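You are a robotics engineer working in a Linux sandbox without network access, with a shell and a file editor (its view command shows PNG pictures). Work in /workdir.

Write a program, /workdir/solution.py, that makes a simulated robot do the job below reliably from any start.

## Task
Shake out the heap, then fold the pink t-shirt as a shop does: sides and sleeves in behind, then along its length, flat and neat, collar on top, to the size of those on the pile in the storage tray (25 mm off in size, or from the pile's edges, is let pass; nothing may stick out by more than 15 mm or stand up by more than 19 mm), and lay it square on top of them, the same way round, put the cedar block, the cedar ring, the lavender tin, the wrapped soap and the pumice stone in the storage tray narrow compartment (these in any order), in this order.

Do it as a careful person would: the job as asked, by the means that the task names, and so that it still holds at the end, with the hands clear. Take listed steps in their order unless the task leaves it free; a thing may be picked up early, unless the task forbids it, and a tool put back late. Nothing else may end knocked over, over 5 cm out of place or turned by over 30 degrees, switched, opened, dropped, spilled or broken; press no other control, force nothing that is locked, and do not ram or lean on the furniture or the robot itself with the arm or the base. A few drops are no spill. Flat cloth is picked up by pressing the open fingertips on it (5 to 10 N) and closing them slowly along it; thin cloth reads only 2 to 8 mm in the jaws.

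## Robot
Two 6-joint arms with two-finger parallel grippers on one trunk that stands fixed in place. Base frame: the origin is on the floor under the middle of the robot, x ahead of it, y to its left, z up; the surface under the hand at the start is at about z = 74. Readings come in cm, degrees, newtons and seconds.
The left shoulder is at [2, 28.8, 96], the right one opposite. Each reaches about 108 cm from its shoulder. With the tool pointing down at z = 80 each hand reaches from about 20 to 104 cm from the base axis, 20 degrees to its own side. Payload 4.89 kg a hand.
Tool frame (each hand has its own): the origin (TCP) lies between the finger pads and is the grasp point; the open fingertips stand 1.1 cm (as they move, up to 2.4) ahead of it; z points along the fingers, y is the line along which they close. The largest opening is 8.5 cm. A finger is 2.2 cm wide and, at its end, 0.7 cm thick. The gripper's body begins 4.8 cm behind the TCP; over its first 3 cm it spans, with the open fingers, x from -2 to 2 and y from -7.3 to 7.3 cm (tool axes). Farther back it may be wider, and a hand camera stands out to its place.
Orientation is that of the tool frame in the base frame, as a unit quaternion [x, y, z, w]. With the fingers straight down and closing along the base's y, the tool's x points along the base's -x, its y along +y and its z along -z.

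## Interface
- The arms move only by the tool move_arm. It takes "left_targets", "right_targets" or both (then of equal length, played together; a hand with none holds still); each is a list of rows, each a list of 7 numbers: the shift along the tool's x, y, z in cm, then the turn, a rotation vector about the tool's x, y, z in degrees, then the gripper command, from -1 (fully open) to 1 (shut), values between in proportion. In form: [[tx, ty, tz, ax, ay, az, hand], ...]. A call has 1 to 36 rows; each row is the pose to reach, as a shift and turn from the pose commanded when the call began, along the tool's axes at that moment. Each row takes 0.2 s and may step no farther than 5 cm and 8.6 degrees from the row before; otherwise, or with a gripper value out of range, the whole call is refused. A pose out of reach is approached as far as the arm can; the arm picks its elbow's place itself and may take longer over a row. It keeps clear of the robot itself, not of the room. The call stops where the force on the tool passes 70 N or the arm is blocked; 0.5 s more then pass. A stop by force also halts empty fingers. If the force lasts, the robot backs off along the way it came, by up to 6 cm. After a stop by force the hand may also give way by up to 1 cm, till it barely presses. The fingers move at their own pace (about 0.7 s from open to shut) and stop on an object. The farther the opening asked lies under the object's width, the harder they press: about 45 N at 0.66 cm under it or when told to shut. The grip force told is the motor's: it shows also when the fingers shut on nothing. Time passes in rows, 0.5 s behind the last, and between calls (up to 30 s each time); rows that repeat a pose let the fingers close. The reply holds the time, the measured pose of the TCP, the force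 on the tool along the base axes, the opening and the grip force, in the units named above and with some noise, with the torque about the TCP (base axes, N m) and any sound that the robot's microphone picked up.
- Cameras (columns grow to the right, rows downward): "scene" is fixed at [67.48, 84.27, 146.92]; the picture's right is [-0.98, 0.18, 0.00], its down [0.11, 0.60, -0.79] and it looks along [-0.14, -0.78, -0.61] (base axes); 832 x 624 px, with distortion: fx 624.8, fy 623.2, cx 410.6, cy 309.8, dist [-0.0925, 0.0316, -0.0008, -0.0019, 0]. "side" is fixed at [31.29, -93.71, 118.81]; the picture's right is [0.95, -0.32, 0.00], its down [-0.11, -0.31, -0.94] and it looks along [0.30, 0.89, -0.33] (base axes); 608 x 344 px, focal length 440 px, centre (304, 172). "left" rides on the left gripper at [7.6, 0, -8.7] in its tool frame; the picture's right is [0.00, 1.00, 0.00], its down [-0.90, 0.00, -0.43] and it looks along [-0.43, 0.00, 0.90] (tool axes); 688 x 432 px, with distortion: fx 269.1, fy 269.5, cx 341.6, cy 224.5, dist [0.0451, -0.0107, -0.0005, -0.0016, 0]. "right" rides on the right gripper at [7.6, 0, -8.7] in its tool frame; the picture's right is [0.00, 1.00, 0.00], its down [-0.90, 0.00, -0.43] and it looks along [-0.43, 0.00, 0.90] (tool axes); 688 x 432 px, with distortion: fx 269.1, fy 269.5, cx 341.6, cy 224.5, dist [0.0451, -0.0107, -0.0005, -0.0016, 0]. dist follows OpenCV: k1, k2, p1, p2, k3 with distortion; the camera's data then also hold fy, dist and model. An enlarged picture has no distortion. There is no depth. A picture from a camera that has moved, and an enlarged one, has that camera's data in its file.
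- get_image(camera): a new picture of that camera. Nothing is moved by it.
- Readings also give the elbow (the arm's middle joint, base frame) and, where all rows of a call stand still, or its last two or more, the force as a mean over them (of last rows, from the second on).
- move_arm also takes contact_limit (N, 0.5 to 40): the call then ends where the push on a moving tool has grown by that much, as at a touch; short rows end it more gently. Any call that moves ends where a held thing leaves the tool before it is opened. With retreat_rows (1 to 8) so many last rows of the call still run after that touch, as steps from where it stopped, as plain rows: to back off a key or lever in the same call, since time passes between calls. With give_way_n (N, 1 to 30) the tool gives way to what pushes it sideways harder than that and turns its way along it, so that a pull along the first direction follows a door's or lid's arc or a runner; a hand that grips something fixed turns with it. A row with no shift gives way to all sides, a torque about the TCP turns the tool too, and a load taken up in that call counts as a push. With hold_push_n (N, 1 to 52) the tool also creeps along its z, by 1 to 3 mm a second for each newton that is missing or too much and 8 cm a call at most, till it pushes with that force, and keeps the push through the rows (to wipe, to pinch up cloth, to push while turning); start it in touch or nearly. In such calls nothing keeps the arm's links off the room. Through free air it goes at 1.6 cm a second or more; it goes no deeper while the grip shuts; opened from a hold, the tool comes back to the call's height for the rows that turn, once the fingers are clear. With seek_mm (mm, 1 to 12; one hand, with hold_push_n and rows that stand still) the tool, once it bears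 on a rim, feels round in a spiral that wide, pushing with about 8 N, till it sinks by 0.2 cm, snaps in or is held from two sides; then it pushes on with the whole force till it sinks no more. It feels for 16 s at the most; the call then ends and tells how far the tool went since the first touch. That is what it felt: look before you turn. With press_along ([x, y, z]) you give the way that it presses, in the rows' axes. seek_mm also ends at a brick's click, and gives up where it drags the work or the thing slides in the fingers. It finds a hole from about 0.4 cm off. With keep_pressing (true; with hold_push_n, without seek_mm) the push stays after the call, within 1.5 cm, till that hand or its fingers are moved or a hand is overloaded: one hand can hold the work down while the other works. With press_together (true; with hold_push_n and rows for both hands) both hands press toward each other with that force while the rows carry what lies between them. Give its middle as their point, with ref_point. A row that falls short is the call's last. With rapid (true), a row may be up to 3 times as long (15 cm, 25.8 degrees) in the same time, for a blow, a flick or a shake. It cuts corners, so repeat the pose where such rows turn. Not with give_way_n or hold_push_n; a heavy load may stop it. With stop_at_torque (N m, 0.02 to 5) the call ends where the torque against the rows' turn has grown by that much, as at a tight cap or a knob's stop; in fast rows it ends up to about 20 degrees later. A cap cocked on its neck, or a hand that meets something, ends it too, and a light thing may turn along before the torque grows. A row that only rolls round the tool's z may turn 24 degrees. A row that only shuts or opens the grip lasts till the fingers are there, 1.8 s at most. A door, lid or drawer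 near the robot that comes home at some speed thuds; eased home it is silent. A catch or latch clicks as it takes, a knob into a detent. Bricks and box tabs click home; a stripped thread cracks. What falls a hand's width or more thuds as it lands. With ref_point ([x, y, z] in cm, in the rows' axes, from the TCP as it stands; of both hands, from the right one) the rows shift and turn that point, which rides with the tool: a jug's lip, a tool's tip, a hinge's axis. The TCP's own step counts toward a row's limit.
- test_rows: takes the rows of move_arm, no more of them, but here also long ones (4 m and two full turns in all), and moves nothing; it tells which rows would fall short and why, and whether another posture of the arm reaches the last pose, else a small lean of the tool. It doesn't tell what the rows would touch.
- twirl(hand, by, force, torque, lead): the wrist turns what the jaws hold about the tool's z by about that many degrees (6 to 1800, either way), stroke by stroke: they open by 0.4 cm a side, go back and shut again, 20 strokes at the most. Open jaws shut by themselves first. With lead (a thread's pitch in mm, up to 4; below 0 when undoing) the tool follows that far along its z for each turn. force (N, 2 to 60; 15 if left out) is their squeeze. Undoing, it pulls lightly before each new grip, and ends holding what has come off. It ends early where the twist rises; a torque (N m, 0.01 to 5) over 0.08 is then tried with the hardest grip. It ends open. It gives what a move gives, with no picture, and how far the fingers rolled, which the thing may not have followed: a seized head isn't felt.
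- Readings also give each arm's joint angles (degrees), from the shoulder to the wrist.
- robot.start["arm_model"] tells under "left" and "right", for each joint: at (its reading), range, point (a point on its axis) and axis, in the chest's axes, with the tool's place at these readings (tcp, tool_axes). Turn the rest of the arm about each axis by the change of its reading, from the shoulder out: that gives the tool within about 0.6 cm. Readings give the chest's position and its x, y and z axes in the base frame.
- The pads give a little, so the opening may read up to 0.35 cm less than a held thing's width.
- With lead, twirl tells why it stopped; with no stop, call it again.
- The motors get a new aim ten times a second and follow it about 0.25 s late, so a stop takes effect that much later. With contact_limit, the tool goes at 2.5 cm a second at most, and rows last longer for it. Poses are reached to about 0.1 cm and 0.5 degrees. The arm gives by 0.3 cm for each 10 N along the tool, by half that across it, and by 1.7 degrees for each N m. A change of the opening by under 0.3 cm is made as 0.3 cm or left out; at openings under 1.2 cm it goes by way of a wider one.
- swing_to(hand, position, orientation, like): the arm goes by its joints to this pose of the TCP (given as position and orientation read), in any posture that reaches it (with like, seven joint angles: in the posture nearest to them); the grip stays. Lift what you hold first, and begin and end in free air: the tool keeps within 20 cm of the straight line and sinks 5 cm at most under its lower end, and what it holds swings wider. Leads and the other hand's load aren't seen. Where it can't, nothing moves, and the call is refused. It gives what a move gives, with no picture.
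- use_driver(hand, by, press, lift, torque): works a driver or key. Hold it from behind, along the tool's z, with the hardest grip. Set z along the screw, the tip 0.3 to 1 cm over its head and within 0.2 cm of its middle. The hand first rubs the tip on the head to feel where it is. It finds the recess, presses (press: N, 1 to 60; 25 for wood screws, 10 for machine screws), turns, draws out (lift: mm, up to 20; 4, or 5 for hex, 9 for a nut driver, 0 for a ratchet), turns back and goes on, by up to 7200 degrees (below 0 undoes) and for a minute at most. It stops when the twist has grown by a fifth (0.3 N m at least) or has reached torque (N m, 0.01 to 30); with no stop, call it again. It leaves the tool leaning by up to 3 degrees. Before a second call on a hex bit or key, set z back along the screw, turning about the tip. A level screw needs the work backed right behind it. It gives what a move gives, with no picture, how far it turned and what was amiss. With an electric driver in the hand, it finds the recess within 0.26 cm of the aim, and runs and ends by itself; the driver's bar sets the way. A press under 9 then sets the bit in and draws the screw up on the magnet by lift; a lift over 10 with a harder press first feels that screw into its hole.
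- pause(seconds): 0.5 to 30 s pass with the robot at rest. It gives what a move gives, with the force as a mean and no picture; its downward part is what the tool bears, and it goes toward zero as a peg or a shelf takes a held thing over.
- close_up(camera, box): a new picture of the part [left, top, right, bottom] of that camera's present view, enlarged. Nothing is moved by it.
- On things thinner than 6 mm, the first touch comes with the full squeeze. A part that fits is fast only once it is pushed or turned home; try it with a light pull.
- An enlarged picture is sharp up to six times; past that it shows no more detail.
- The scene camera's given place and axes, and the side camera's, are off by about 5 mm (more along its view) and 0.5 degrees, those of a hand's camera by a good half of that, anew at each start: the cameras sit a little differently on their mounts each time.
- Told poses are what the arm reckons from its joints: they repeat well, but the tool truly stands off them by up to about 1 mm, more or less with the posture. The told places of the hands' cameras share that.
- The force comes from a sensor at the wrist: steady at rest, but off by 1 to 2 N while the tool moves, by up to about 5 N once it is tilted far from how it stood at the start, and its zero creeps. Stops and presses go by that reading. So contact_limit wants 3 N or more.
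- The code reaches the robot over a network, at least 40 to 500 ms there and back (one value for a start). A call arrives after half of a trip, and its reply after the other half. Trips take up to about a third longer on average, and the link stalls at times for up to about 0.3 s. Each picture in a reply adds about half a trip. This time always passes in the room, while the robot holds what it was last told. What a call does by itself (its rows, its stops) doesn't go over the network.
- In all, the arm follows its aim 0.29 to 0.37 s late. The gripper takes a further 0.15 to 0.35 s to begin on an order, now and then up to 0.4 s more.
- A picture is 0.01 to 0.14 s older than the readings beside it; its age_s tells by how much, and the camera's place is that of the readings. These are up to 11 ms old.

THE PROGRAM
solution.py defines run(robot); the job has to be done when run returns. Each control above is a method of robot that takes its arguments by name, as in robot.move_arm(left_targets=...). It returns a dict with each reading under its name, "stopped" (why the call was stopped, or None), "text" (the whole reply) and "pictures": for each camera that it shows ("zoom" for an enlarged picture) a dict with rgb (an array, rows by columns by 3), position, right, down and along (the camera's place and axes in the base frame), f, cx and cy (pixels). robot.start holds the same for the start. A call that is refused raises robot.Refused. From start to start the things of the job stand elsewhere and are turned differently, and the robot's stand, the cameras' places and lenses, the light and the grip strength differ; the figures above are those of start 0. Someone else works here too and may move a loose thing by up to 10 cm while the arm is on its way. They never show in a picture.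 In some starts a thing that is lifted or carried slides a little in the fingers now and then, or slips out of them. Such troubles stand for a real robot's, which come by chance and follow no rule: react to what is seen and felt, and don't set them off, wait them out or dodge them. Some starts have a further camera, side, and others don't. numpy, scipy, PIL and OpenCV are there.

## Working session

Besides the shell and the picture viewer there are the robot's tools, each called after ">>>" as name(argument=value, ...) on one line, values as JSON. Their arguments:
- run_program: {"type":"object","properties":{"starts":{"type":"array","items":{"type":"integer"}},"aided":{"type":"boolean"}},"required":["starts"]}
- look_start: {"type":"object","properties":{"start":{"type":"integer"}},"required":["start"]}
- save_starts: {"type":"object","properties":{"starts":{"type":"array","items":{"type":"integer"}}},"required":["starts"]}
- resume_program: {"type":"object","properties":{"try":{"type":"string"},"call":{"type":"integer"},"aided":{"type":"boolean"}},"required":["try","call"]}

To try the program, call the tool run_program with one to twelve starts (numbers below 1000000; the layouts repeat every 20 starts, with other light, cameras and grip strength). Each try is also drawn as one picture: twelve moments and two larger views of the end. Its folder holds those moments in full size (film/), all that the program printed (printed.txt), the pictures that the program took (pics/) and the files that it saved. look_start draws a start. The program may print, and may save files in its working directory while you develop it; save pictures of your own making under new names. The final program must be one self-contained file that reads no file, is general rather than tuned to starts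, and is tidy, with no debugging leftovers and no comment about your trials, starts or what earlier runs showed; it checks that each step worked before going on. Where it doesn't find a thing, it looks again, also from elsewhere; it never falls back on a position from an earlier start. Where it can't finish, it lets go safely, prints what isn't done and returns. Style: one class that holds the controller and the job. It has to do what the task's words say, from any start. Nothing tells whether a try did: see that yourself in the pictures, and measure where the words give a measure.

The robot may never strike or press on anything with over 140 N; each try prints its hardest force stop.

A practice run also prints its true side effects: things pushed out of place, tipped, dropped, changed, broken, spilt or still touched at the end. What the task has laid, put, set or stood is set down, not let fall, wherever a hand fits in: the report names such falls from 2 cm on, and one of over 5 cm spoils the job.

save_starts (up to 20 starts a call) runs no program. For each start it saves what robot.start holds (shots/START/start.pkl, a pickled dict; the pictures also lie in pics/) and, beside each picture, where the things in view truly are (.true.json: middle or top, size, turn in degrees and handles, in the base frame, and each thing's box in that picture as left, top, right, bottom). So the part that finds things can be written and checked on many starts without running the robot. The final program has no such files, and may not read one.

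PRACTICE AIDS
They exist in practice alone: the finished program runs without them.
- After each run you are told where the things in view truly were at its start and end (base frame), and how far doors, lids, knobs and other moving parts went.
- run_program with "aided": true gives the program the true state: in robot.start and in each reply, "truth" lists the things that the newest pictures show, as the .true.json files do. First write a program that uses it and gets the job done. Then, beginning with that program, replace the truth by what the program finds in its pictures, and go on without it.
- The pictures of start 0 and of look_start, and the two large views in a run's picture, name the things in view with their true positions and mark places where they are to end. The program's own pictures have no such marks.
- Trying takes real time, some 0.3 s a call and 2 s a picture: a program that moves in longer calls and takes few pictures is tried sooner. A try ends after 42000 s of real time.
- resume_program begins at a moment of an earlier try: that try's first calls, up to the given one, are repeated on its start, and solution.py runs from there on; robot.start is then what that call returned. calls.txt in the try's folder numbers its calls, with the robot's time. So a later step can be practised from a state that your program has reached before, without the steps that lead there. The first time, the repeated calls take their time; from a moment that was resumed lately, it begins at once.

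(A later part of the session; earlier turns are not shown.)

```bash
cd /workdir; wc -l dev/main.py dev/wrap.py dev/x2.py solution.py; ls runs | tail -20
```

```text
   991 dev/main.py
   109 dev/wrap.py
    50 dev/x2.py
  1150 solution.py
  2300 total
005_start2
005_start5
006_start16
006_start27
006_start33
006_start4
006_start48
006_start9
007_start0
007_start1
007_start16
007_start19
007_start2
007_start9
008_start0
008_start1
008_start15
008_start2
008_start7
008_start9
```

```bash
cd /workdir; sed -n 1,420p dev/main.py
```

```text
"""Shake out a t-shirt, fold it, lay it on the pile, and put five small things in the tray.

Lengths are in cm and angles in degrees, in the base frame. A place on the table is x, y, yaw. A hand's
pose is x, y, z of its shut fingertips, its yaw, and how far its fingers lean toward x and toward y.
A step that does not work raises RuntimeError.
"""
import cv2
import numpy as np
from scipy.ndimage import binary_fill_holes, map_coordinates
from scipy.optimize import minimize
from scipy.spatial.transform import Rotation

SIDE = {"left": 1, "right": -1}
OTHER = {"left": "right", "right": "left"}
INWARD = {"left": -90.0, "right": 90.0}  # the yaw at which a hand's camera looks toward the other hand
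OPEN, SHUT = 8.5, 0.0
FINGERTIP = 2.5  # from the TCP to the shut fingertips
CAMERA = np.array([7.6, 0.0, -8.7 - FINGERTIP])  # from the fingertips to the hand's camera, in tool axes
SWIFT, STEADY, GENTLE = 8.0, 4.4, 1.5  # cm a row

TABLE = 74.0
TUB_SIZE, TUB_RIM = (23.2, 29.0), TABLE + 9.0
TRAY_SIZE, TRAY_RIM, TRAY_FLOOR = (41.0, 43.0), TABLE + 3.0, TABLE + 0.5
COMPARTMENT_SIZE, COMPARTMENT_OFFSET = (39.8, 7.8), 17.0
PILE_TOP = TABLE + 4.4
BOARD_TOP = TABLE + 0.8
THINGS = {  # look, length, width, height
    "cedar block": ("cedar", 6.0, 3.0, 2.2),
    "wrapped soap": ("cream", 6.2, 4.0, 2.2),
    "pumice stone": ("speckled", 6.0, 3.8, 2.8),
    "cedar ring": ("cedar", 4.3, 4.3, 1.8),
    "lavender tin": ("purple", 4.8, 4.8, 2.4),
}
RING_WALL = 1.4

# One half of the flat shirt: from the hem toward the collar, and outward from the centre line.
HEM, HEM_CORNER, ARMPIT = (0.0, 0.0), (0.0, 24.0), (38.0, 23.7)
CUFF, SLEEVE_TIP, SHOULDER = (35.0, 28.5), (46.0, 37.0), (58.0, 21.2)
NECK, COLLAR_TIP, COLLAR_BEND, NAPE = (63.5, 9.4), (64.5, 8.0), (62.8, 4.5), (62.2, 0.0)


class ShirtJob:
    """The controller of the two arms, and the job that they do."""

    sleeve_hold = (51.0, 27.0)
    tuck_lift, tuck_drag, tuck_lean, tuck_allowance = 21.0, 3.0, 30.0, 0.0
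    ridge_opening = 5.0
    pile_lean = 0.0

    def __init__(self, robot):
        self.robot = robot
        self.readings = robot.start
        self.opening = {hand: OPEN for hand in SIDE}
        self.holding = set()
        self.near = self.far = self.left_edge = None
        self.tray = self.pile = self.pile_size = None
        self.tub = self.tub_home = None

    # ---------------------------------------------------------------- geometry

    @staticmethod
    def heading(angle):
        return np.array([np.cos(np.radians(angle)), np.sin(np.radians(angle))])

    @staticmethod
    def bearing(vector):
        return float(np.degrees(np.arctan2(vector[1], vector[0])))

    @staticmethod
    def wrap(angle, period, around=0.0):
        return (angle - around + period / 2) % period - period / 2 + around

    def to_world(self, place, points):
        c, s = self.heading(place[2])
        return np.asarray(points, float) @ [[c, s], [-s, c]] + place[:2]

    def to_local(self, place, points):
        c, s = self.heading(place[2])
        return (np.asarray(points, float)[..., :2] - place[:2]) @ [[c, -s], [s, c]]

    @staticmethod
    def grid(xs, ys, cell=0.25):
        return np.stack(np.meshgrid(np.arange(*xs, cell), np.arange(*ys, cell), indexing="ij"), -1)

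    def within(self, place, size, points, margin=0.0):
        return (np.abs(self.to_local(place, points)) < np.divide(size, 2) + margin).all(-1)

    @property
    def tray_edge(self):
        corners = [(TRAY_SIZE[0] / 2 * end, TRAY_SIZE[1] / 2) for end in (1, -1)]
        return self.to_world(self.tray, corners)[:, 1].max()

    @property
    def middle(self):
        """The y of the middle of the free table between the tray and the left edge."""
        return (self.tray_edge + self.left_edge) / 2

    # ---------------------------------------------------------------- moving

    @staticmethod
    def axes(pose):
        """The tool's axes in a pose, as the columns of a matrix."""
        lean = Rotation.from_rotvec([pose[5], -pose[4], 0.0], degrees=True)
        return (lean * Rotation.from_euler("yz", [180.0, pose[3]], degrees=True)).as_matrix()

    def shortfall(self, hand, pose):
        """How far a pose lies beyond (above 0) or inside (below 0) the arm's easy reach, and the arm's heading."""
        fingers = self.axes(pose)[:, 2]
        wrist = pose[:3] - fingers * (24.2 + FINGERTIP) - [6.0, 42.0 * SIDE[hand], 96.0]
        radius = max(np.hypot(*wrist[:2]), 13.5)
        angle = np.arctan2(wrist[1], wrist[0]) + SIDE[hand] * np.arcsin(13.4 / radius)
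        ahead = np.array([np.cos(angle), np.sin(angle), 0.0])
        link = np.cross(fingers, [-ahead[1], ahead[0], 0.0])
        joint = wrist - 10.0 * link / max(np.linalg.norm(link), 1e-6)
        out = joint @ ahead
        return max(np.hypot(out, joint[2]) - 79.5, 0.0) + min(out - 16.0, 0.0), ahead[:2]

    def pose(self, hand, xy, z, yaw=None, lean=(0.0, 0.0), level=False):
        """Fingers down, or leaning by as much of lean as the arm allows, or leaning as it needs to get there.

        With level, that last lean keeps both fingertips at the same height."""
        for part in np.linspace(1, 0, 16):
            pose = np.array([xy[0], xy[1], z, INWARD[hand] if yaw is None else yaw, *(part * np.array(lean))])
            if self.shortfall(hand, pose)[0] >= 0:
                break
        while True:
            short, way = self.shortfall(hand, pose)
            if short == 0 or np.linalg.norm(pose[4:]) > (35 if level else 88):
                return pose
            if level:
                way = self.heading(pose[3]) * np.copysign(1.0, way @ self.heading(pose[3]))
            further = np.array([*pose[:4], *(pose[4:] + 1.5 * np.sign(short) * way)])
            if abs(self.shortfall(hand, further)[0]) >= abs(short):
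                return pose
            pose = further

    def now(self, hand):
        _, jaws, fingers = Rotation.from_quat(self.readings[hand + "_orientation"]).as_matrix().T
        lean = self.heading(self.bearing(fingers)) * np.degrees(np.arccos(np.clip(-fingers[2], -1, 1)))
        jaws = Rotation.from_rotvec([-lean[1], lean[0], 0.0], degrees=True).apply(jaws)
        yaw = self.wrap(self.bearing(jaws) - 90, 360, -20 * SIDE[hand])
        return np.array([*(self.readings[hand + "_position"] + FINGERTIP * fingers), yaw, *lean])

    @staticmethod
    def shifted(pose, shift):
        return pose + [*shift, 0.0, 0.0, 0.0]

    def raised(self, hand, by):
        return self.shifted(self.now(hand), (0.0, 0.0, by))

    def width(self, hand):
        return self.readings[hand + "_gripper_width"]

    def move(self, *legs, may_stop=False, **options):
        """Go through legs. Each gives poses by hand, and may give openings ("open"), "pace" and least "rows"."""
        hands = [h for h in SIDE if any(h in leg or h in leg.get("open", ()) for leg in legs)]
        tracks = {hand: [np.append(self.now(hand), self.opening[hand])] for hand in hands}
        for leg in legs:
            pace, count, goals = leg.get("pace", STEADY), leg.get("rows", 1), {}
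            for hand, track in tracks.items():
                goals[hand] = np.append(leg.get(hand, track[-1][:6]), leg.get("open", {}).get(hand, track[-1][6]))
                change = goals[hand] - track[-1]
                count = max(count, np.linalg.norm(change[:3]) / pace, np.linalg.norm(change[3:6]) / max(1.9 * pace, 6))
            for hand, track in tracks.items():
                track.extend(np.linspace(track[-1], goals[hand], int(np.ceil(count)) + 1)[1:])
        total = len(tracks[hands[0]]) - 1
        for chunk in np.array_split(np.arange(1, total + 1), int(np.ceil(total / 36))):
            self.send({hand: np.array(track)[chunk] for hand, track in tracks.items()}, options)
            if any(self.width(hand) < 0.1 for hand in self.holding):
                raise RuntimeError("what the hand held has slipped out of its fingers")
            astray = max(np.linalg.norm((self.now(hand) - track[chunk[-1]][:6])[:3]) for hand, track in tracks.items())
            if self.readings["stopped"] or astray > 4:
                if may_stop:
                    return True
                raise RuntimeError(f"the arm was stopped ({self.readings['stopped'] or 'out of reach'})")
        return False

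    def send(self, tracks, options):
        targets, rapid = {}, False
        for hand, track in tracks.items():
            poses = np.vstack([self.now(hand), track[:, :6]])
            axes = np.array([self.axes(pose) for pose in poses])
            tcps = poses[:, :3] - FINGERTIP * axes[:, :, 2]
            shifts, turns = (tcps - tcps[0]) @ axes[0], Rotation.from_matrix(axes[0].T @ axes)
            rapid |= np.linalg.norm(np.diff(shifts, axis=0), axis=1).max() > 4.95
            rapid |= np.degrees((turns[:-1].inv() * turns[1:]).magnitude()).max() > 8.5
            grips = np.clip(1 - 2 * track[:, 6] / OPEN, -1, 1)
            targets[hand + "_targets"] = np.column_stack([shifts[1:], turns[1:].as_rotvec(degrees=True), grips]).tolist()
            self.opening[hand] = track[-1, 6]
        if rapid:
            options = dict(options, rapid=True)
        try:
            self.readings = self.robot.move_arm(**targets, **options)
        except self.robot.Refused as refusal:
            raise RuntimeError(f"a move was refused ({refusal})") from refusal

    def travel(self, **poses):
        """Take empty hands through free air, opening them on the way."""
        self.move({**poses, "pace": SWIFT, "open": {hand: OPEN for hand in poses}}, {})

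    def rest(self, hand):
        """A pose on the hand's own side, clear of the work."""
        return self.pose(hand, (48.0, self.middle + 45.0 * SIDE[hand]), TABLE + 42)

    # ---------------------------------------------------------------- seeing

    def camera_over(self, hand, xy, height, yaw=None, back=0.0):
        """The pose that puts the hand's camera over xy, or as near as it gets, the fingers leaning back."""
        yaw = INWARD[hand] if yaw is None else yaw
        view = np.array([xy[0], xy[1], TABLE + height, yaw, *(-back * self.heading(yaw))])
        for _ in range(30):
            pose = self.shifted(view, -self.axes(view) @ CAMERA)
            short, way = self.shortfall(hand, pose)
            if short == 0:
                break
            view += np.sign(short) * np.array([*(-0.5 * way), 0.0, 0.0, *way])
        return pose

    @staticmethod
    def develop(picture):
        """Add each pixel's redness, blueness and brightness, with the colour cast taken out by the table's wood."""
        picture = {key: np.asarray(value) for key, value in picture.items() if value is not None}
        red, green, blue = cv2.split(np.log(cv2.GaussianBlur(picture["rgb"].astype("f4"), (0, 0), 0.8) + 3))
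        redness, blueness = red - green, blue - green
        wood = (blueness < -0.2) & (redness > 0.08) & (redness < 0.42)
        if wood.mean() > 0.03:
            redness -= np.median(redness[wood]) - 0.24
        return dict(picture, tones=cv2.merge([redness, blueness, green]))

    def photo(self, hand):
        return self.develop(self.robot.get_image(camera=hand)["pictures"][hand])

    def enlarged(self, hand, picture, points, z):
        """A closer picture of the part of this one that shows these points."""
        u, v, _ = self.project(picture, np.asarray(points), z)
        rows, columns = picture["rgb"].shape[:2]
        box = np.clip([u.min(), v.min(), u.max(), v.max()], 0, [columns, rows, columns, rows])
        if min(box[2:] - box[:2]) < 20:
            return picture
        return self.develop(self.robot.close_up(camera=hand, box=[int(edge) for edge in box])["pictures"]["zoom"])

    @staticmethod
    def project(picture, points, z):
        """Pixels of points at height z, and which of them are in view and not behind the open fingers."""
        rays = np.concatenate([points, np.broadcast_to(z, points.shape[:-1])[..., None]], -1) - picture["position"]
        depth = np.maximum(rays @ picture["along"], 1e-3)
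        x, y = np.clip(rays @ picture["right"] / depth, -2, 2), np.clip(rays @ picture["down"] / depth, -2, 2)
        clear = (y < 0.11) | ((np.abs(x) < 0.31) & (y < 0.57))
        if "dist" in picture:
            k1, k2, p1, p2, k3 = picture["dist"]
            r = x * x + y * y
            scale = 1 + r * (k1 + r * (k2 + r * k3))
            x, y = (x * scale + 2 * p1 * x * y + p2 * (r + 2 * x * x),
                    y * scale + 2 * p2 * x * y + p1 * (r + 2 * y * y))
        u, v = picture["cx"] + picture["f"] * x, picture["cy"] + picture.get("fy", picture["f"]) * y
        rows, columns = picture["rgb"].shape[:2]
        return u.astype("f4"), v.astype("f4"), clear & (u >= 0) & (v >= 0) & (u <= columns - 1) & (v <= rows - 1)

    def tones(self, pictures, points, z):
        """The colours at a grid of points, each from the nearest camera that sees it; NaN where none does."""
        tones = np.full(points.shape[:2] + (3,), np.nan, "f4")
        nearest = np.full(points.shape[:2], np.inf)
        for picture in pictures:
            u, v, seen = self.project(picture, points, z)
            distance = np.linalg.norm(points - picture["position"][:2], axis=-1)
            better = seen & (distance < nearest)
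            tones[better] = cv2.remap(picture["tones"], u, v, cv2.INTER_LINEAR)[better]
            nearest[better] = distance[better]
        return tones

    @staticmethod
    def coloured(tones, colour):
        red, blue, light = np.moveaxis(tones, -1, 0)
        return {
            "wood": (blue < -0.17) & (red > 0.1) & (red < 0.45) & (light > 3.6),
            "pale": (np.abs(red - 0.03) < 0.14) & (blue > -0.17) & (blue < 0.1) & (light > 4.2),
            "pink": (red > 0.16) & (blue > -0.05) & (blue < 0.9 * red) & (red - 2 * blue < 0.7) & (light > 3.2),
            "pinkish": (blue > -0.11) & (blue < 0.3) & (light > 3.2) & ((red > 0.1) | (light > 5.42)),
            "slate": (np.abs(red) < 0.15) & (blue > 0.03) & (light < 4.8),
        }[colour]

    @staticmethod
    def likeness(tones, look):
        """How much each point looks like one of the small things, from 0 to 1."""
        def ramp(value, none, full):
            return np.nan_to_num(np.clip((value - none) / (full - none), 0, 1))

        red, blue, light = np.moveaxis(tones, -1, 0)
        if look == "cedar":
            return ramp(red, 0.31, 0.42) * ramp(blue, 0.0, -0.1)
        if look == "purple":
            return ramp(blue, 0.2, 0.33) * ramp(red, 0.0, 0.06)
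        if look == "cream":
            brightest = np.percentile(np.nan_to_num(light), 99.5)
            return ramp(blue, -0.04, -0.12) * ramp(red, 0.2, 0.13) * ramp(light - brightest, -0.55, -0.25)
        grain = np.sqrt(np.maximum(cv2.cornerMinEigenVal(np.nan_to_num(light, nan=4.5), 5), 0))
        return ramp(grain, 0.06, 0.12) * ramp(np.abs(red), 0.22, 0.12)

    @staticmethod
    def patches(mask, smooth=3, close=3):
        """The connected parts of a mask, largest first, without specks or holes."""
        mask = binary_fill_holes(cv2.morphologyEx(mask.astype("u1"), cv2.MORPH_CLOSE, np.ones((close, close), "u1")))
        round_brush = cv2.getStructuringElement(cv2.MORPH_ELLIPSE, (smooth, smooth))
        mask = cv2.morphologyEx(mask.astype("u1"), cv2.MORPH_OPEN, round_brush)
        _, labels, stats, _ = cv2.connectedComponentsWithStats(mask)
        return [labels == 1 + i for i in np.argsort(-stats[1:, cv2.CC_STAT_AREA])[:12]]

    def box_around(self, points, around=0.0):
        """The place and size of the smallest rectangle round points, its yaw within 45 degrees of around."""
        centre, size, angle = cv2.minAreaRect(points.astype("f4"))
        yaw = self.wrap(angle, 90, around)
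        return np.array([*centre, yaw]), np.array(size[::-1] if round((yaw - angle) / 90) % 2 else size)

    def long_edges(self, place, cloth):
        """Stations along a folded shirt, short of its ends, and at each its two edges across it."""
        local = self.to_local(place, cloth)
        stations = np.arange(local[:, 0].min() + 3, local[:, 0].max() - 7, 2.0)
        slices = [local[np.abs(local[:, 0] - station) < 0.5, 1] for station in stations]
        if len(stations) < 8 or min(map(len, slices)) == 0:
            raise RuntimeError("the folded shirt has lost its shape")
        return stations, {-1: np.array([s.min() for s in slices]), 1: np.array([s.max() for s in slices])}

    def measure_fold(self, guess, cloth):
        """The place of the middle of a folded shirt, its yaw as that of guess, and its length and width."""
        stations, edges = self.long_edges(guess, cloth)
        slope, offset = np.polyfit(stations, (edges[1] + edges[-1]) / 2, 1)
        place = np.array([*self.to_world(guess, (0, offset)), guess[2] + np.degrees(np.arctan(slope))])
        along = self.to_local(place, cloth)[:, 0]
        place[:2] = self.to_world(place, ((along.min() + along.max()) / 2, 0))
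        return place, np.array([np.ptp(along), np.median(edges[1] - edges[-1])])

    @staticmethod
    def outline(*lines):
        """Points on and beside lines that have the inside on their left, each with its distance outside."""
        marks = []
        for line in lines:
            for start, end in zip(np.array(line[:-1]), np.array(line[1:])):
                length = np.linalg.norm(end - start)
                outward = np.array([end[1] - start[1], start[0] - end[0]]) / length
                count = max(1, round(length / 2.5))
                for part in (np.arange(count) + 0.5) / count:
                    marks += [(*(start + (end - start) * part + outward * off), off) for off in (-1.0, 0.0, 1.0)]
        return np.array(marks)

    def fit(self, mask, points, outline, guess, shift, turn):
        """The place near guess where an outline lies best on the mask's edge, and each mark's miss there."""
        origin, cell = points[0, 0], points[1, 0, 0] - points[0, 0, 0]
        outside, inside = (cv2.distanceTransform(m.astype("u1"), cv2.DIST_L2, 5) for m in (~mask, mask))
        distance = np.where(mask, 0.5 - inside, outside - 0.5) * cell

        def misses(place, offsets=0.0, order=1):
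            cells = (self.to_world(place, outline[:, :2]) + offsets - origin) / cell
            return map_coordinates(distance, np.moveaxis(cells, -1, 0), order=order, mode="nearest") - outline[:, 2]

        steps = np.linspace(-shift, shift, 2 * int(np.ceil(shift / 1.5)) + 1)
        offsets = np.stack(np.meshgrid(steps, steps), -1).reshape(-1, 1, 2)
        trials = []
        for yaw in guess[2] + np.linspace(-turn, turn, 2 * int(np.ceil(turn / 4)) + 1):
            costs = np.minimum(np.abs(misses(np.array([*guess[:2], yaw]), offsets, 0)), 3.0).mean(1)
            trials.append((costs.min(), *(guess[:2] + offsets[costs.argmin(), 0]), yaw))
        start = np.array(min(trials)[1:])
        simplex = start + np.vstack([np.zeros(3), np.diag([1.0, 1.0, 2.0])])
        best = minimize(lambda place: np.minimum(np.abs(misses(place)), 1.5).mean(), start, method="Nelder-Mead",
                        options={"initial_simplex": simplex, "xatol": 0.03, "fatol": 1e-3}).x
        return best, misses(best)

    @staticmethod
    def corners(size):
        return np.array([(-1, -1), (1, -1), (1, 1), (-1, 1), (-1, -1)]) * size / 2

    def relief(self, pictures, points, levels, window):
        """Heights from two pictures: at each point the level where they agree best, and how well they do."""
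        scores = []
        for z in levels:
            first, second = (self.tones([picture], points, z)[..., 2] for picture in pictures)
            both = np.isfinite(first + second)
            first, second = (np.where(both, view, 4.5) for view in (first, second))
            first, second = (view - cv2.GaussianBlur(view, (0, 0), window / 2) for view in (first, second))
            common, one, two = (cv2.GaussianBlur(product, (0, 0), window / 2)
                                for product in (first * second, first * first, second * second))
            scores.append(both * common / np.sqrt(one * two + 1e-10))
        return np.asarray(levels)[np.argmax(scores, 0)], np.max(scores, 0)

    # ---------------------------------------------------------------- the table, the tray and the tub

    def survey(self):
        """Find the table's edges, the pile with its tray, and the tub."""
        points, pictures = self.grid((5, 125), (-100, 85), 0.5), []
        for left, right, x in ((52, -42, 55), (32, -56, 55), (60, -28, 62)):
            self.travel(left=self.pose("left", (x, left), TABLE + 56), right=self.pose("right", (x, right), TABLE + 56))
            pictures += [self.photo(hand) for hand in SIDE]
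            if len(pictures) > 2 and self.read_survey(pictures, points):
                self.find_tray()
                return
        raise RuntimeError("the table and the pile in its tray are not found")

    def read_survey(self, pictures, points):
        tops = self.patches(self.coloured(self.tones(pictures, points, TABLE), "wood"), smooth=5, close=1)
        if not tops:
            return False
        top = points[tops[0]]
        self.near, self.far = np.percentile(top[top[:, 1] > 0, 0], [0.3, 99.7])
        self.left_edge = np.percentile(top[:, 1], 99.9)
        over_table = (points[..., 0] > self.near) & (points[..., 0] < self.far) & (points[..., 1] < self.left_edge)
        for patch in self.patches(self.coloured(self.tones(pictures, points, PILE_TOP), "pink") & over_table):
            place, size = self.box_around(points[patch])
            if 800 < size.prod() < 1500 and patch.sum() * 0.25 > 0.83 * size.prod():
                self.pile = place
                break
        else:
            return False
        beside_tray = over_table & (points[..., 1] > self.pile[1] + 38)
        pale = self.patches(self.coloured(self.tones(pictures, points, TUB_RIM), "pale") & beside_tray, smooth=15)
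        if pale and pale[0].sum() * 0.25 > 0.5 * np.prod(TUB_SIZE):
            self.tub = np.array([*points[pale[0]].mean(0), 90.0])
        return True

    def top_shirt(self, picture, points, z):
        """The mask of the uppermost shirt in the tray, without the pink shadows round it."""
        tones = self.tones([picture], points, z)
```

```bash
cd /workdir; sed -n 420,720p dev/main.py
```

```text
        tones = self.tones([picture], points, z)
        inner = self.within(self.pile, (20, 16), points) & self.coloured(tones, "pink")
        if not inner.any():
            return None
        red, _, light = np.median(tones[inner], 0)
        same = (tones[..., 2] > light - 0.6) & self.coloured(tones, "pinkish")
        same &= (tones[..., 0] > 0.65 * red) | ((tones[..., 2] > light) & (tones[..., 0] > 0.35 * red))
        return next((patch for patch in self.patches(same) if patch[inner].mean() > 0.8), None)

    def find_tray(self):
        """Measure the pile and the tray from above."""
        for height in (56, 62, 50):
            self.travel(right=self.camera_over("right", self.pile[:2] + [0, 2], height, back=9.5))
            picture = self.photo("right")
            points = self.grid(self.pile[0] + np.array([-36, 36]), self.pile[1] + np.array([-32, 40]), 0.2)
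            top = self.top_shirt(picture, points, PILE_TOP - 1)
            if top is None:
                continue
            self.pile, self.pile_size = self.measure_fold(self.pile, points[top])
            tones = self.tones([picture], points, TRAY_RIM)
            guess = np.array([*self.to_world(self.pile, (0, 4.3)), self.pile[2]])
            not_wood = self.coloured(tones, "pale") | self.within(guess, TRAY_SIZE, points, -3.5)
            rim = self.outline(self.corners(TRAY_SIZE))
            tray, misses = self.fit(self.patches(not_wood, smooth=1)[0], points, rim, guess, 4, 4)
            if np.mean(np.abs(misses) < 0.8) > 0.5 and abs(picture["position"][:2] - self.pile[:2]).max() < 6:
                self.tray = tray
                return
        raise RuntimeError("the storage tray is not found")

    def find_tub(self):
        for height in (50, 58, 44):
            self.travel(left=self.camera_over("left", (min(self.tub[0] - 6, 70.0), self.tub[1]), height, 0.0, back=5))
            if self.read_tub(self.photo("left")):
                return
        raise RuntimeError("the clothes tub is not found")

    def read_tub(self, picture):
        """Fit the outline that the tub's rim and foot make together, where it stands out against the table."""
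        eye = picture["position"]
        shrink = (eye[2] - TUB_RIM) / (eye[2] - TABLE)

        def on_table(spots, margin):
            x, y = np.moveaxis(eye[:2] + (spots - eye[:2]) / shrink, -1, 0)
            seen = self.project(picture, spots, TUB_RIM)[2]
            return seen & (x < self.far - margin) & (y < self.left_edge - margin) & (y > self.tray_edge + 2 + margin)

        points = self.grid(self.tub[0] + np.array([-34, 34]), self.tub[1] + np.array([-34, 34]))
        pale = self.coloured(self.tones([picture], points, TUB_RIM), "pale") & on_table(points, -1.0)
        for patch in self.patches(pale, smooth=15)[:1]:
            fits = []
            for yaw in range(0, 180, 30):
                tub = np.array([*points[patch].mean(0), yaw])
                for shift, turn in ((6, 16), (1.5, 4)):
                    rim = self.to_world(tub, self.corners(TUB_SIZE))
                    both = self.to_local(tub, np.vstack([rim, eye[:2] + (rim - eye[:2]) * shrink]))
                    hull = cv2.convexHull(both.astype("f4"))[:, 0]
                    marks = self.outline([*hull, hull[0]])
                    marks = marks[on_table(self.to_world(tub, marks[:, :2]), 0.5)]
                    if len(marks) == 0:
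                        return False
                    tub, misses = self.fit(patch, points, marks, tub, shift, turn)
                fits.append((np.sum(np.abs(misses) < 0.7) - np.sum(np.abs(misses) > 0.7), *tub))
            self.tub = np.array(max(fits)[1:])
            return max(fits)[0] > 25
        return False

    def move_tub(self, goal):
        """Carry the tub to a place by the middle of a long side of its rim, just clear of the table."""
        rim = (TUB_SIZE[0] / 2 - 0.2, 0.0)
        for _ in range(4):
            self.find_tub()
            if np.linalg.norm(self.tub[:2] - goal[:2]) < 2.0 and abs(self.wrap(self.tub[2] - goal[2], 180)) < 6:
                return
            start = np.array([*self.tub[:2], self.wrap(self.tub[2], 180, 125)])
            end = np.array([*goal[:2], self.wrap(goal[2], 180, 125)])

            def at(place, z):
                return self.pose("left", self.to_world(place, rim), z, place[2] - 90, level=True)

            grasp = TUB_RIM - 5.0
            self.move({"left": at(start, TUB_RIM + 6), "open": {"left": 5.0}, "pace": SWIFT}, {"left": at(start, TUB_RIM + 1)})
            try:
                self.move({"left": at(start, grasp)}, contact_limit=12)
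                self.move({"open": {"left": SHUT}})
                self.holding.add("left")
                self.move({"left": at(start, grasp + 2.5), "pace": 1.0}, {"left": at(end, grasp + 2.5), "pace": 2.5},
                          {"left": at(end, grasp + 0.1), "pace": 0.6})
                self.tub = end
            except RuntimeError as trouble:
                print("moving the tub:", trouble)
            self.holding.clear()
            self.move({"open": {"left": 5.0}}, {"left": self.raised("left", 14), "pace": 3.0}, may_stop=True)
        raise RuntimeError("the clothes tub could not be moved")

    def clear_tub(self, y):
        """Stand the tub along the far edge of the table, out of the shirt's way."""
        if self.tub is None:
            return
        if self.tub_home is None:
            self.find_tub()
            self.tub_home = self.tub.copy()
        self.move_tub(np.array([self.far - TUB_SIZE[0] / 2 - 0.5, y, 180.0]))

    # ---------------------------------------------------------------- handling cloth

    def cloth_in(self, pictures, z=TABLE + 0.4):
        """The shirt's mask over the free table, and the grid that it lies on."""
        points = self.grid((self.near - 8, self.far), (self.tray_edge - 14, self.left_edge + 8))
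        tones = self.tones(pictures, points, z)
        free = (points[..., 0] > self.near + 0.5) & (points[..., 1] < self.left_edge - 0.5)
        free &= ~self.within(self.tray, TRAY_SIZE, points, 2.0)
        if self.tub is not None:
            free &= ~self.within(self.tub, TUB_SIZE, points, 7.0)
        pink = self.coloured(tones, "pink") & ~self.within(self.pile, self.pile_size, points, 4.0)
        for patch in self.patches(pink | (self.coloured(tones, "pinkish") & free), smooth=5):
            if pink[patch].mean() > 0.3 and patch.sum() > 500:
                return patch, points
        return None, points

    def view_cloth(self):
        """Look down on the free table with both hands; gives the shirt's mask, its grid and the pictures."""
        for x, height in ((self.near + 30, 54), (self.near + 22, 60), (self.near + 40, 50)):
            self.travel(**{hand: self.camera_over(hand, (x, self.middle + 27 * SIDE[hand]), height) for hand in SIDE})
            pictures = {hand: self.photo(hand) for hand in SIDE}
            mask, points = self.cloth_in(pictures.values())
            if mask is not None:
                return mask, points, pictures
        raise RuntimeError("the shirt is not found on the table")

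    def pinch(self, spots, opening, surface=TABLE):
        """Press the open fingertips on the cloth and shut them along it. spots gives xy and yaw by hand."""
        def at(height):
            return {hand: self.pose(hand, xy, surface + height, yaw, level=True) for hand, (xy, yaw) in spots.items()}

        def gape(width):
            return {"open": dict.fromkeys(spots, width)}

        self.move({**at(11), **gape(opening), "pace": SWIFT}, at(2.5), {**at(0.5), "pace": 1.0})
        self.move({}, {**gape(1.5), "rows": 3}, gape(SHUT), hold_push_n=7)
        self.holding |= set(spots)
        if any(self.width(hand) < 0.1 for hand in spots):
            raise RuntimeError("the fingers did not catch the cloth")

    def release(self, hands, opening=4.0):
        """Open the fingers and draw them back off the cloth."""
        self.holding -= set(hands)
        back = {hand: self.shifted(self.now(hand), -5 * self.axes(self.now(hand))[:, 2]) for hand in hands}
        up = {hand: self.shifted(pose, (0, 0, max(0.0, TABLE + 18 - pose[2]))) for hand, pose in back.items()}
        self.move({"open": dict.fromkeys(hands, opening)}, {**back, "pace": 2.5}, up)

    def let_go(self):
        """After a trouble: set down what is still held, over the free table, and lift the hands."""
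        held = [hand for hand in self.holding if self.width(hand) >= 0.1]
        self.holding.clear()
        legs = [{hand: self.raised(hand, max(0.0, TABLE + 25 - self.now(hand)[2])) for hand in SIDE}]
        if held:
            spots = {hand: (self.near + 28, self.middle + 16 * SIDE[hand] * (len(held) - 1)) for hand in held}
            legs.append({hand: self.pose(hand, spots[hand], TABLE + 60) if hand in held else self.rest(hand)
                         for hand in SIDE})
            legs.append({hand: self.pose(hand, spots[hand], TABLE + 12) for hand in held})
        self.move(*legs, may_stop=True)
        if held:
            self.release(held, OPEN)

    def shake(self, poses):
        """Legs that shake what hangs from these poses."""
        low = {hand: self.shifted(pose, (0, 0, -9)) for hand, pose in poses.items()}
        return [{**pose, "pace": 10.0} for pose in (low, poses, low, poses)] + [{"rows": 2}]

    @staticmethod
    def tip_of(cloth, remoteness):
        """The spot to pinch just inside the most remote tip of the cloth, and the way that this tip points."""
        tip = cloth[remoteness > remoteness.max() - 0.4].mean(0)
        way = tip - cloth[np.linalg.norm(cloth - tip, axis=1) < 7].mean(0)
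        way /= max(np.linalg.norm(way), 1e-6)
        return tip - 2.8 * way, way

    # ---------------------------------------------------------------- shaking out

    def grab_heap(self, centre):
        """Take the top fold of the heap; gives the hand that has it."""
        hand = "left" if centre[1] > self.middle - 25 else "right"
        pictures = []
        for side in (-4.5, 4.5):
            self.travel(**{hand: self.camera_over(hand, centre + [side, 3 * SIDE[hand]], 48, back=9.5),
                           OTHER[hand]: self.rest(OTHER[hand])})
            pictures.append(self.photo(hand))
        top, height = self.heap_top(pictures, centre)
        if height < TABLE + 5.5:
            self.pinch({hand: (top, None)}, 6.0, max(TABLE, height - 1.5))
            return hand
        self.move({hand: self.pose(hand, top, height + 4), "open": {hand: 5.0}, "pace": SWIFT},
                  {hand: self.pose(hand, top, height - 4.5), "pace": 3.0}, {"open": {hand: SHUT}})
        self.holding.add(hand)
        return hand

    def heap_top(self, pictures, centre):
        points = self.grid(centre[0] + np.array([-20, 20]), centre[1] + np.array([-20, 20]))
        heights, scores = self.relief(pictures, points, np.arange(TABLE, TABLE + 20, 0.5), 6)
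        sure = (scores > 0.6) & ~self.within(self.pile, self.pile_size, points, 2.0)
        cloth = np.all([self.coloured(self.tones([picture], points, heights), "pinkish") for picture in pictures], 0)
        if self.tub is not None:
            cloth &= ~self.within(self.tub, TUB_SIZE, points, 2.0)
        heights = cv2.medianBlur((4 * (heights - TABLE) * (sure & cloth)).astype("u1"), 15) / 4
        merit = cv2.GaussianBlur(heights + 3.0 * cloth, (0, 0), 8)
        best = np.unravel_index(merit.argmax(), merit.shape)
        if not cloth[best]:
            raise RuntimeError("the top of the heap is not found")
        return points[best], TABLE + heights[best]

    def take_lowest(self, hand, shake):
        """Let the shirt hang from a hand, trail its lowest tip out on the table, and pinch that with the other."""
        other, side = OTHER[hand], SIDE[hand]
        x, y = max(self.near + 24, 46), self.middle + 2 - 6 * side
        high = {hand: self.pose(hand, (x, y), TABLE + 80)}
        self.holding.discard(other)
        self.move({"open": {other: OPEN}, hand: self.raised(hand, 3), "rows": 2},
                  {hand: self.raised(hand, 22), other: self.rest(other), "pace": 6.0},
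                  {**high, "pace": 7.0}, *(self.shake(high) if shake else [{"rows": 3}]))
        self.move({hand: self.pose(hand, (x, y + 20 * side), TABLE + 46), "pace": 6.0},
                  {hand: self.pose(hand, (x, y + 44 * side), TABLE + 16),
                   other: self.camera_over(other, (x, y - 6 * side), 48), "pace": 6.0}, {})
        mask, points = self.cloth_in([self.photo(other)])
        if mask is None:
            raise RuntimeError("the shirt's lowest tip is not found")
        cloth, held = points[mask], self.now(hand)[:2]
        cloth = cloth[(held[1] - cloth[:, 1]) * side > 3]
        if len(cloth) < 100:
            raise RuntimeError("the shirt did not trail out on the table")
        spot, way = self.tip_of(cloth, np.linalg.norm(cloth - held, axis=1))
        yaw = INWARD[other] + np.clip(self.wrap(self.bearing(way) - INWARD[other], 180), -50, 50)
        self.pinch({other: (spot, yaw)}, 6.0)
        return other

    def both_at(self, x, ys, z, skew=None):
        return {hand: self.pose(hand, (x + (skew or {}).get(hand, 0.0), ys[hand]), z) for hand in SIDE}

    def stretch(self, most):
        """Draw the hands apart until the cloth between them is taut; gives how far apart to carry it."""
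        self.move({**{hand: self.shifted(self.now(hand), (0, most / 2 * SIDE[hand], 0)) for hand in SIDE},
                   "pace": 0.5}, contact_limit=3.5, may_stop=True)
        return self.now("left")[1] - self.now("right")[1] - 1.0

    def lay_diagonal(self):
        """Hold the shirt out between a hem corner and the opposite sleeve, and lay it down away from the robot."""
        start, end = max(self.near - 1, 21), self.near + 48
        ys = {hand: self.middle + 30 * SIDE[hand] for hand in SIDE}
        self.move({hand: self.raised(hand, 10) for hand in SIDE},
                  {**self.both_at(start + 12, ys, TABLE + 52), "pace": 6.0})
        span = min(self.stretch(16), self.left_edge - self.tray_edge - 7)
        ys = {hand: self.middle + span / 2 * SIDE[hand] for hand in SIDE}
        high = self.both_at(start + 12, ys, TABLE + 58)
        self.move(high, *self.shake(high), self.both_at(start, ys, TABLE + 48), self.both_at(start + 3, ys, TABLE + 40),
                  self.both_at(end - 6, ys, TABLE + 6), {**self.both_at(end, ys, TABLE + 1.5), "pace": 3.0})
        self.release(SIDE)

    def lay_flat(self, hem, upper, upper_width):
        """Pick the shirt up by a hem corner and by a spot above it on the same side, and lay it toward the robot."""
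        hem_hand = "left" if hem[1] > upper[1] else "right"
        upper_hand, toward_hem = OTHER[hem_hand], SIDE[hem_hand]
        spots = {hem_hand: hem, upper_hand: upper}
        yaw = self.bearing(spots["left"] - spots["right"])
        self.pinch({"left": (spots["left"], yaw - 180), "right": (spots["right"], yaw)}, 5.0)

        def line(span):
            return {hem_hand: self.middle + 30 * toward_hem, upper_hand: self.middle + (30 - span) * toward_hem}

        end = max(self.near + 4, 26)
        skew = {upper_hand: (22 - upper_width) / 2}
        raised = {hand: self.pose(hand, spots[hand], TABLE + 25, yaw - 90 - 90 * SIDE[hand]) for hand in SIDE}
        ys = line(np.linalg.norm(hem - upper))
        self.move({**raised, "pace": 6.0}, {**self.both_at(end + 50, ys, TABLE + 68, skew), "pace": 6.0})
        ys = line(self.stretch(8))
        self.move(self.both_at(end + 57, ys, TABLE + 64, skew), {"rows": 2},
                  self.both_at(end + 52, ys, TABLE + 47, skew), self.both_at(end + 29, ys, TABLE + 26, skew),
                  self.both_at(end + 6, ys, TABLE + 6, skew), {**self.both_at(end, ys, TABLE + 1.5, skew), "pace": 3.0})
        self.release(SIDE)

    @staticmethod
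    def mirrored(line):
        return [(along, -across) for along, across in reversed(line)]

    def match_diagonal(self, mask, points):
        """If the shirt lies folded on its diagonal: the spots to pinch at its hem corner and its free shoulder."""
        cloth = points[mask]
        line = [(62.8, -4.5), NAPE, COLLAR_BEND, COLLAR_TIP, NECK, SHOULDER, SLEEVE_TIP, CUFF]
        matches = []
        for side, half in ((1, line), (-1, self.mirrored(line))):
            outline = self.outline(half)
            shoulder = np.multiply(SHOULDER, (1, side))
            outline[:, :2] -= shoulder
            guess = np.array([np.percentile(cloth[:, 0], 1), cloth[:, 1].mean(), 138.0 * side])
            place, misses = self.fit(mask, points, outline, guess, 18, 28)
            place[:2] = self.to_world(place, -shoulder)
            corner = self.to_world(place, np.multiply(HEM_CORNER, (1, side)))
            hem, _ = self.tip_of(cloth, -side * cloth[:, 1])
            cost = np.minimum(np.abs(misses), 3).mean() + 0.06 * max(np.linalg.norm(hem - corner) - 6, 0)
            matches.append((cost, side, place, hem))
        cost, side, place, hem = min(matches, key=lambda match: match[0])
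        if cost > 1.0 or len(cloth) / 16 < 1350:
            return None
```

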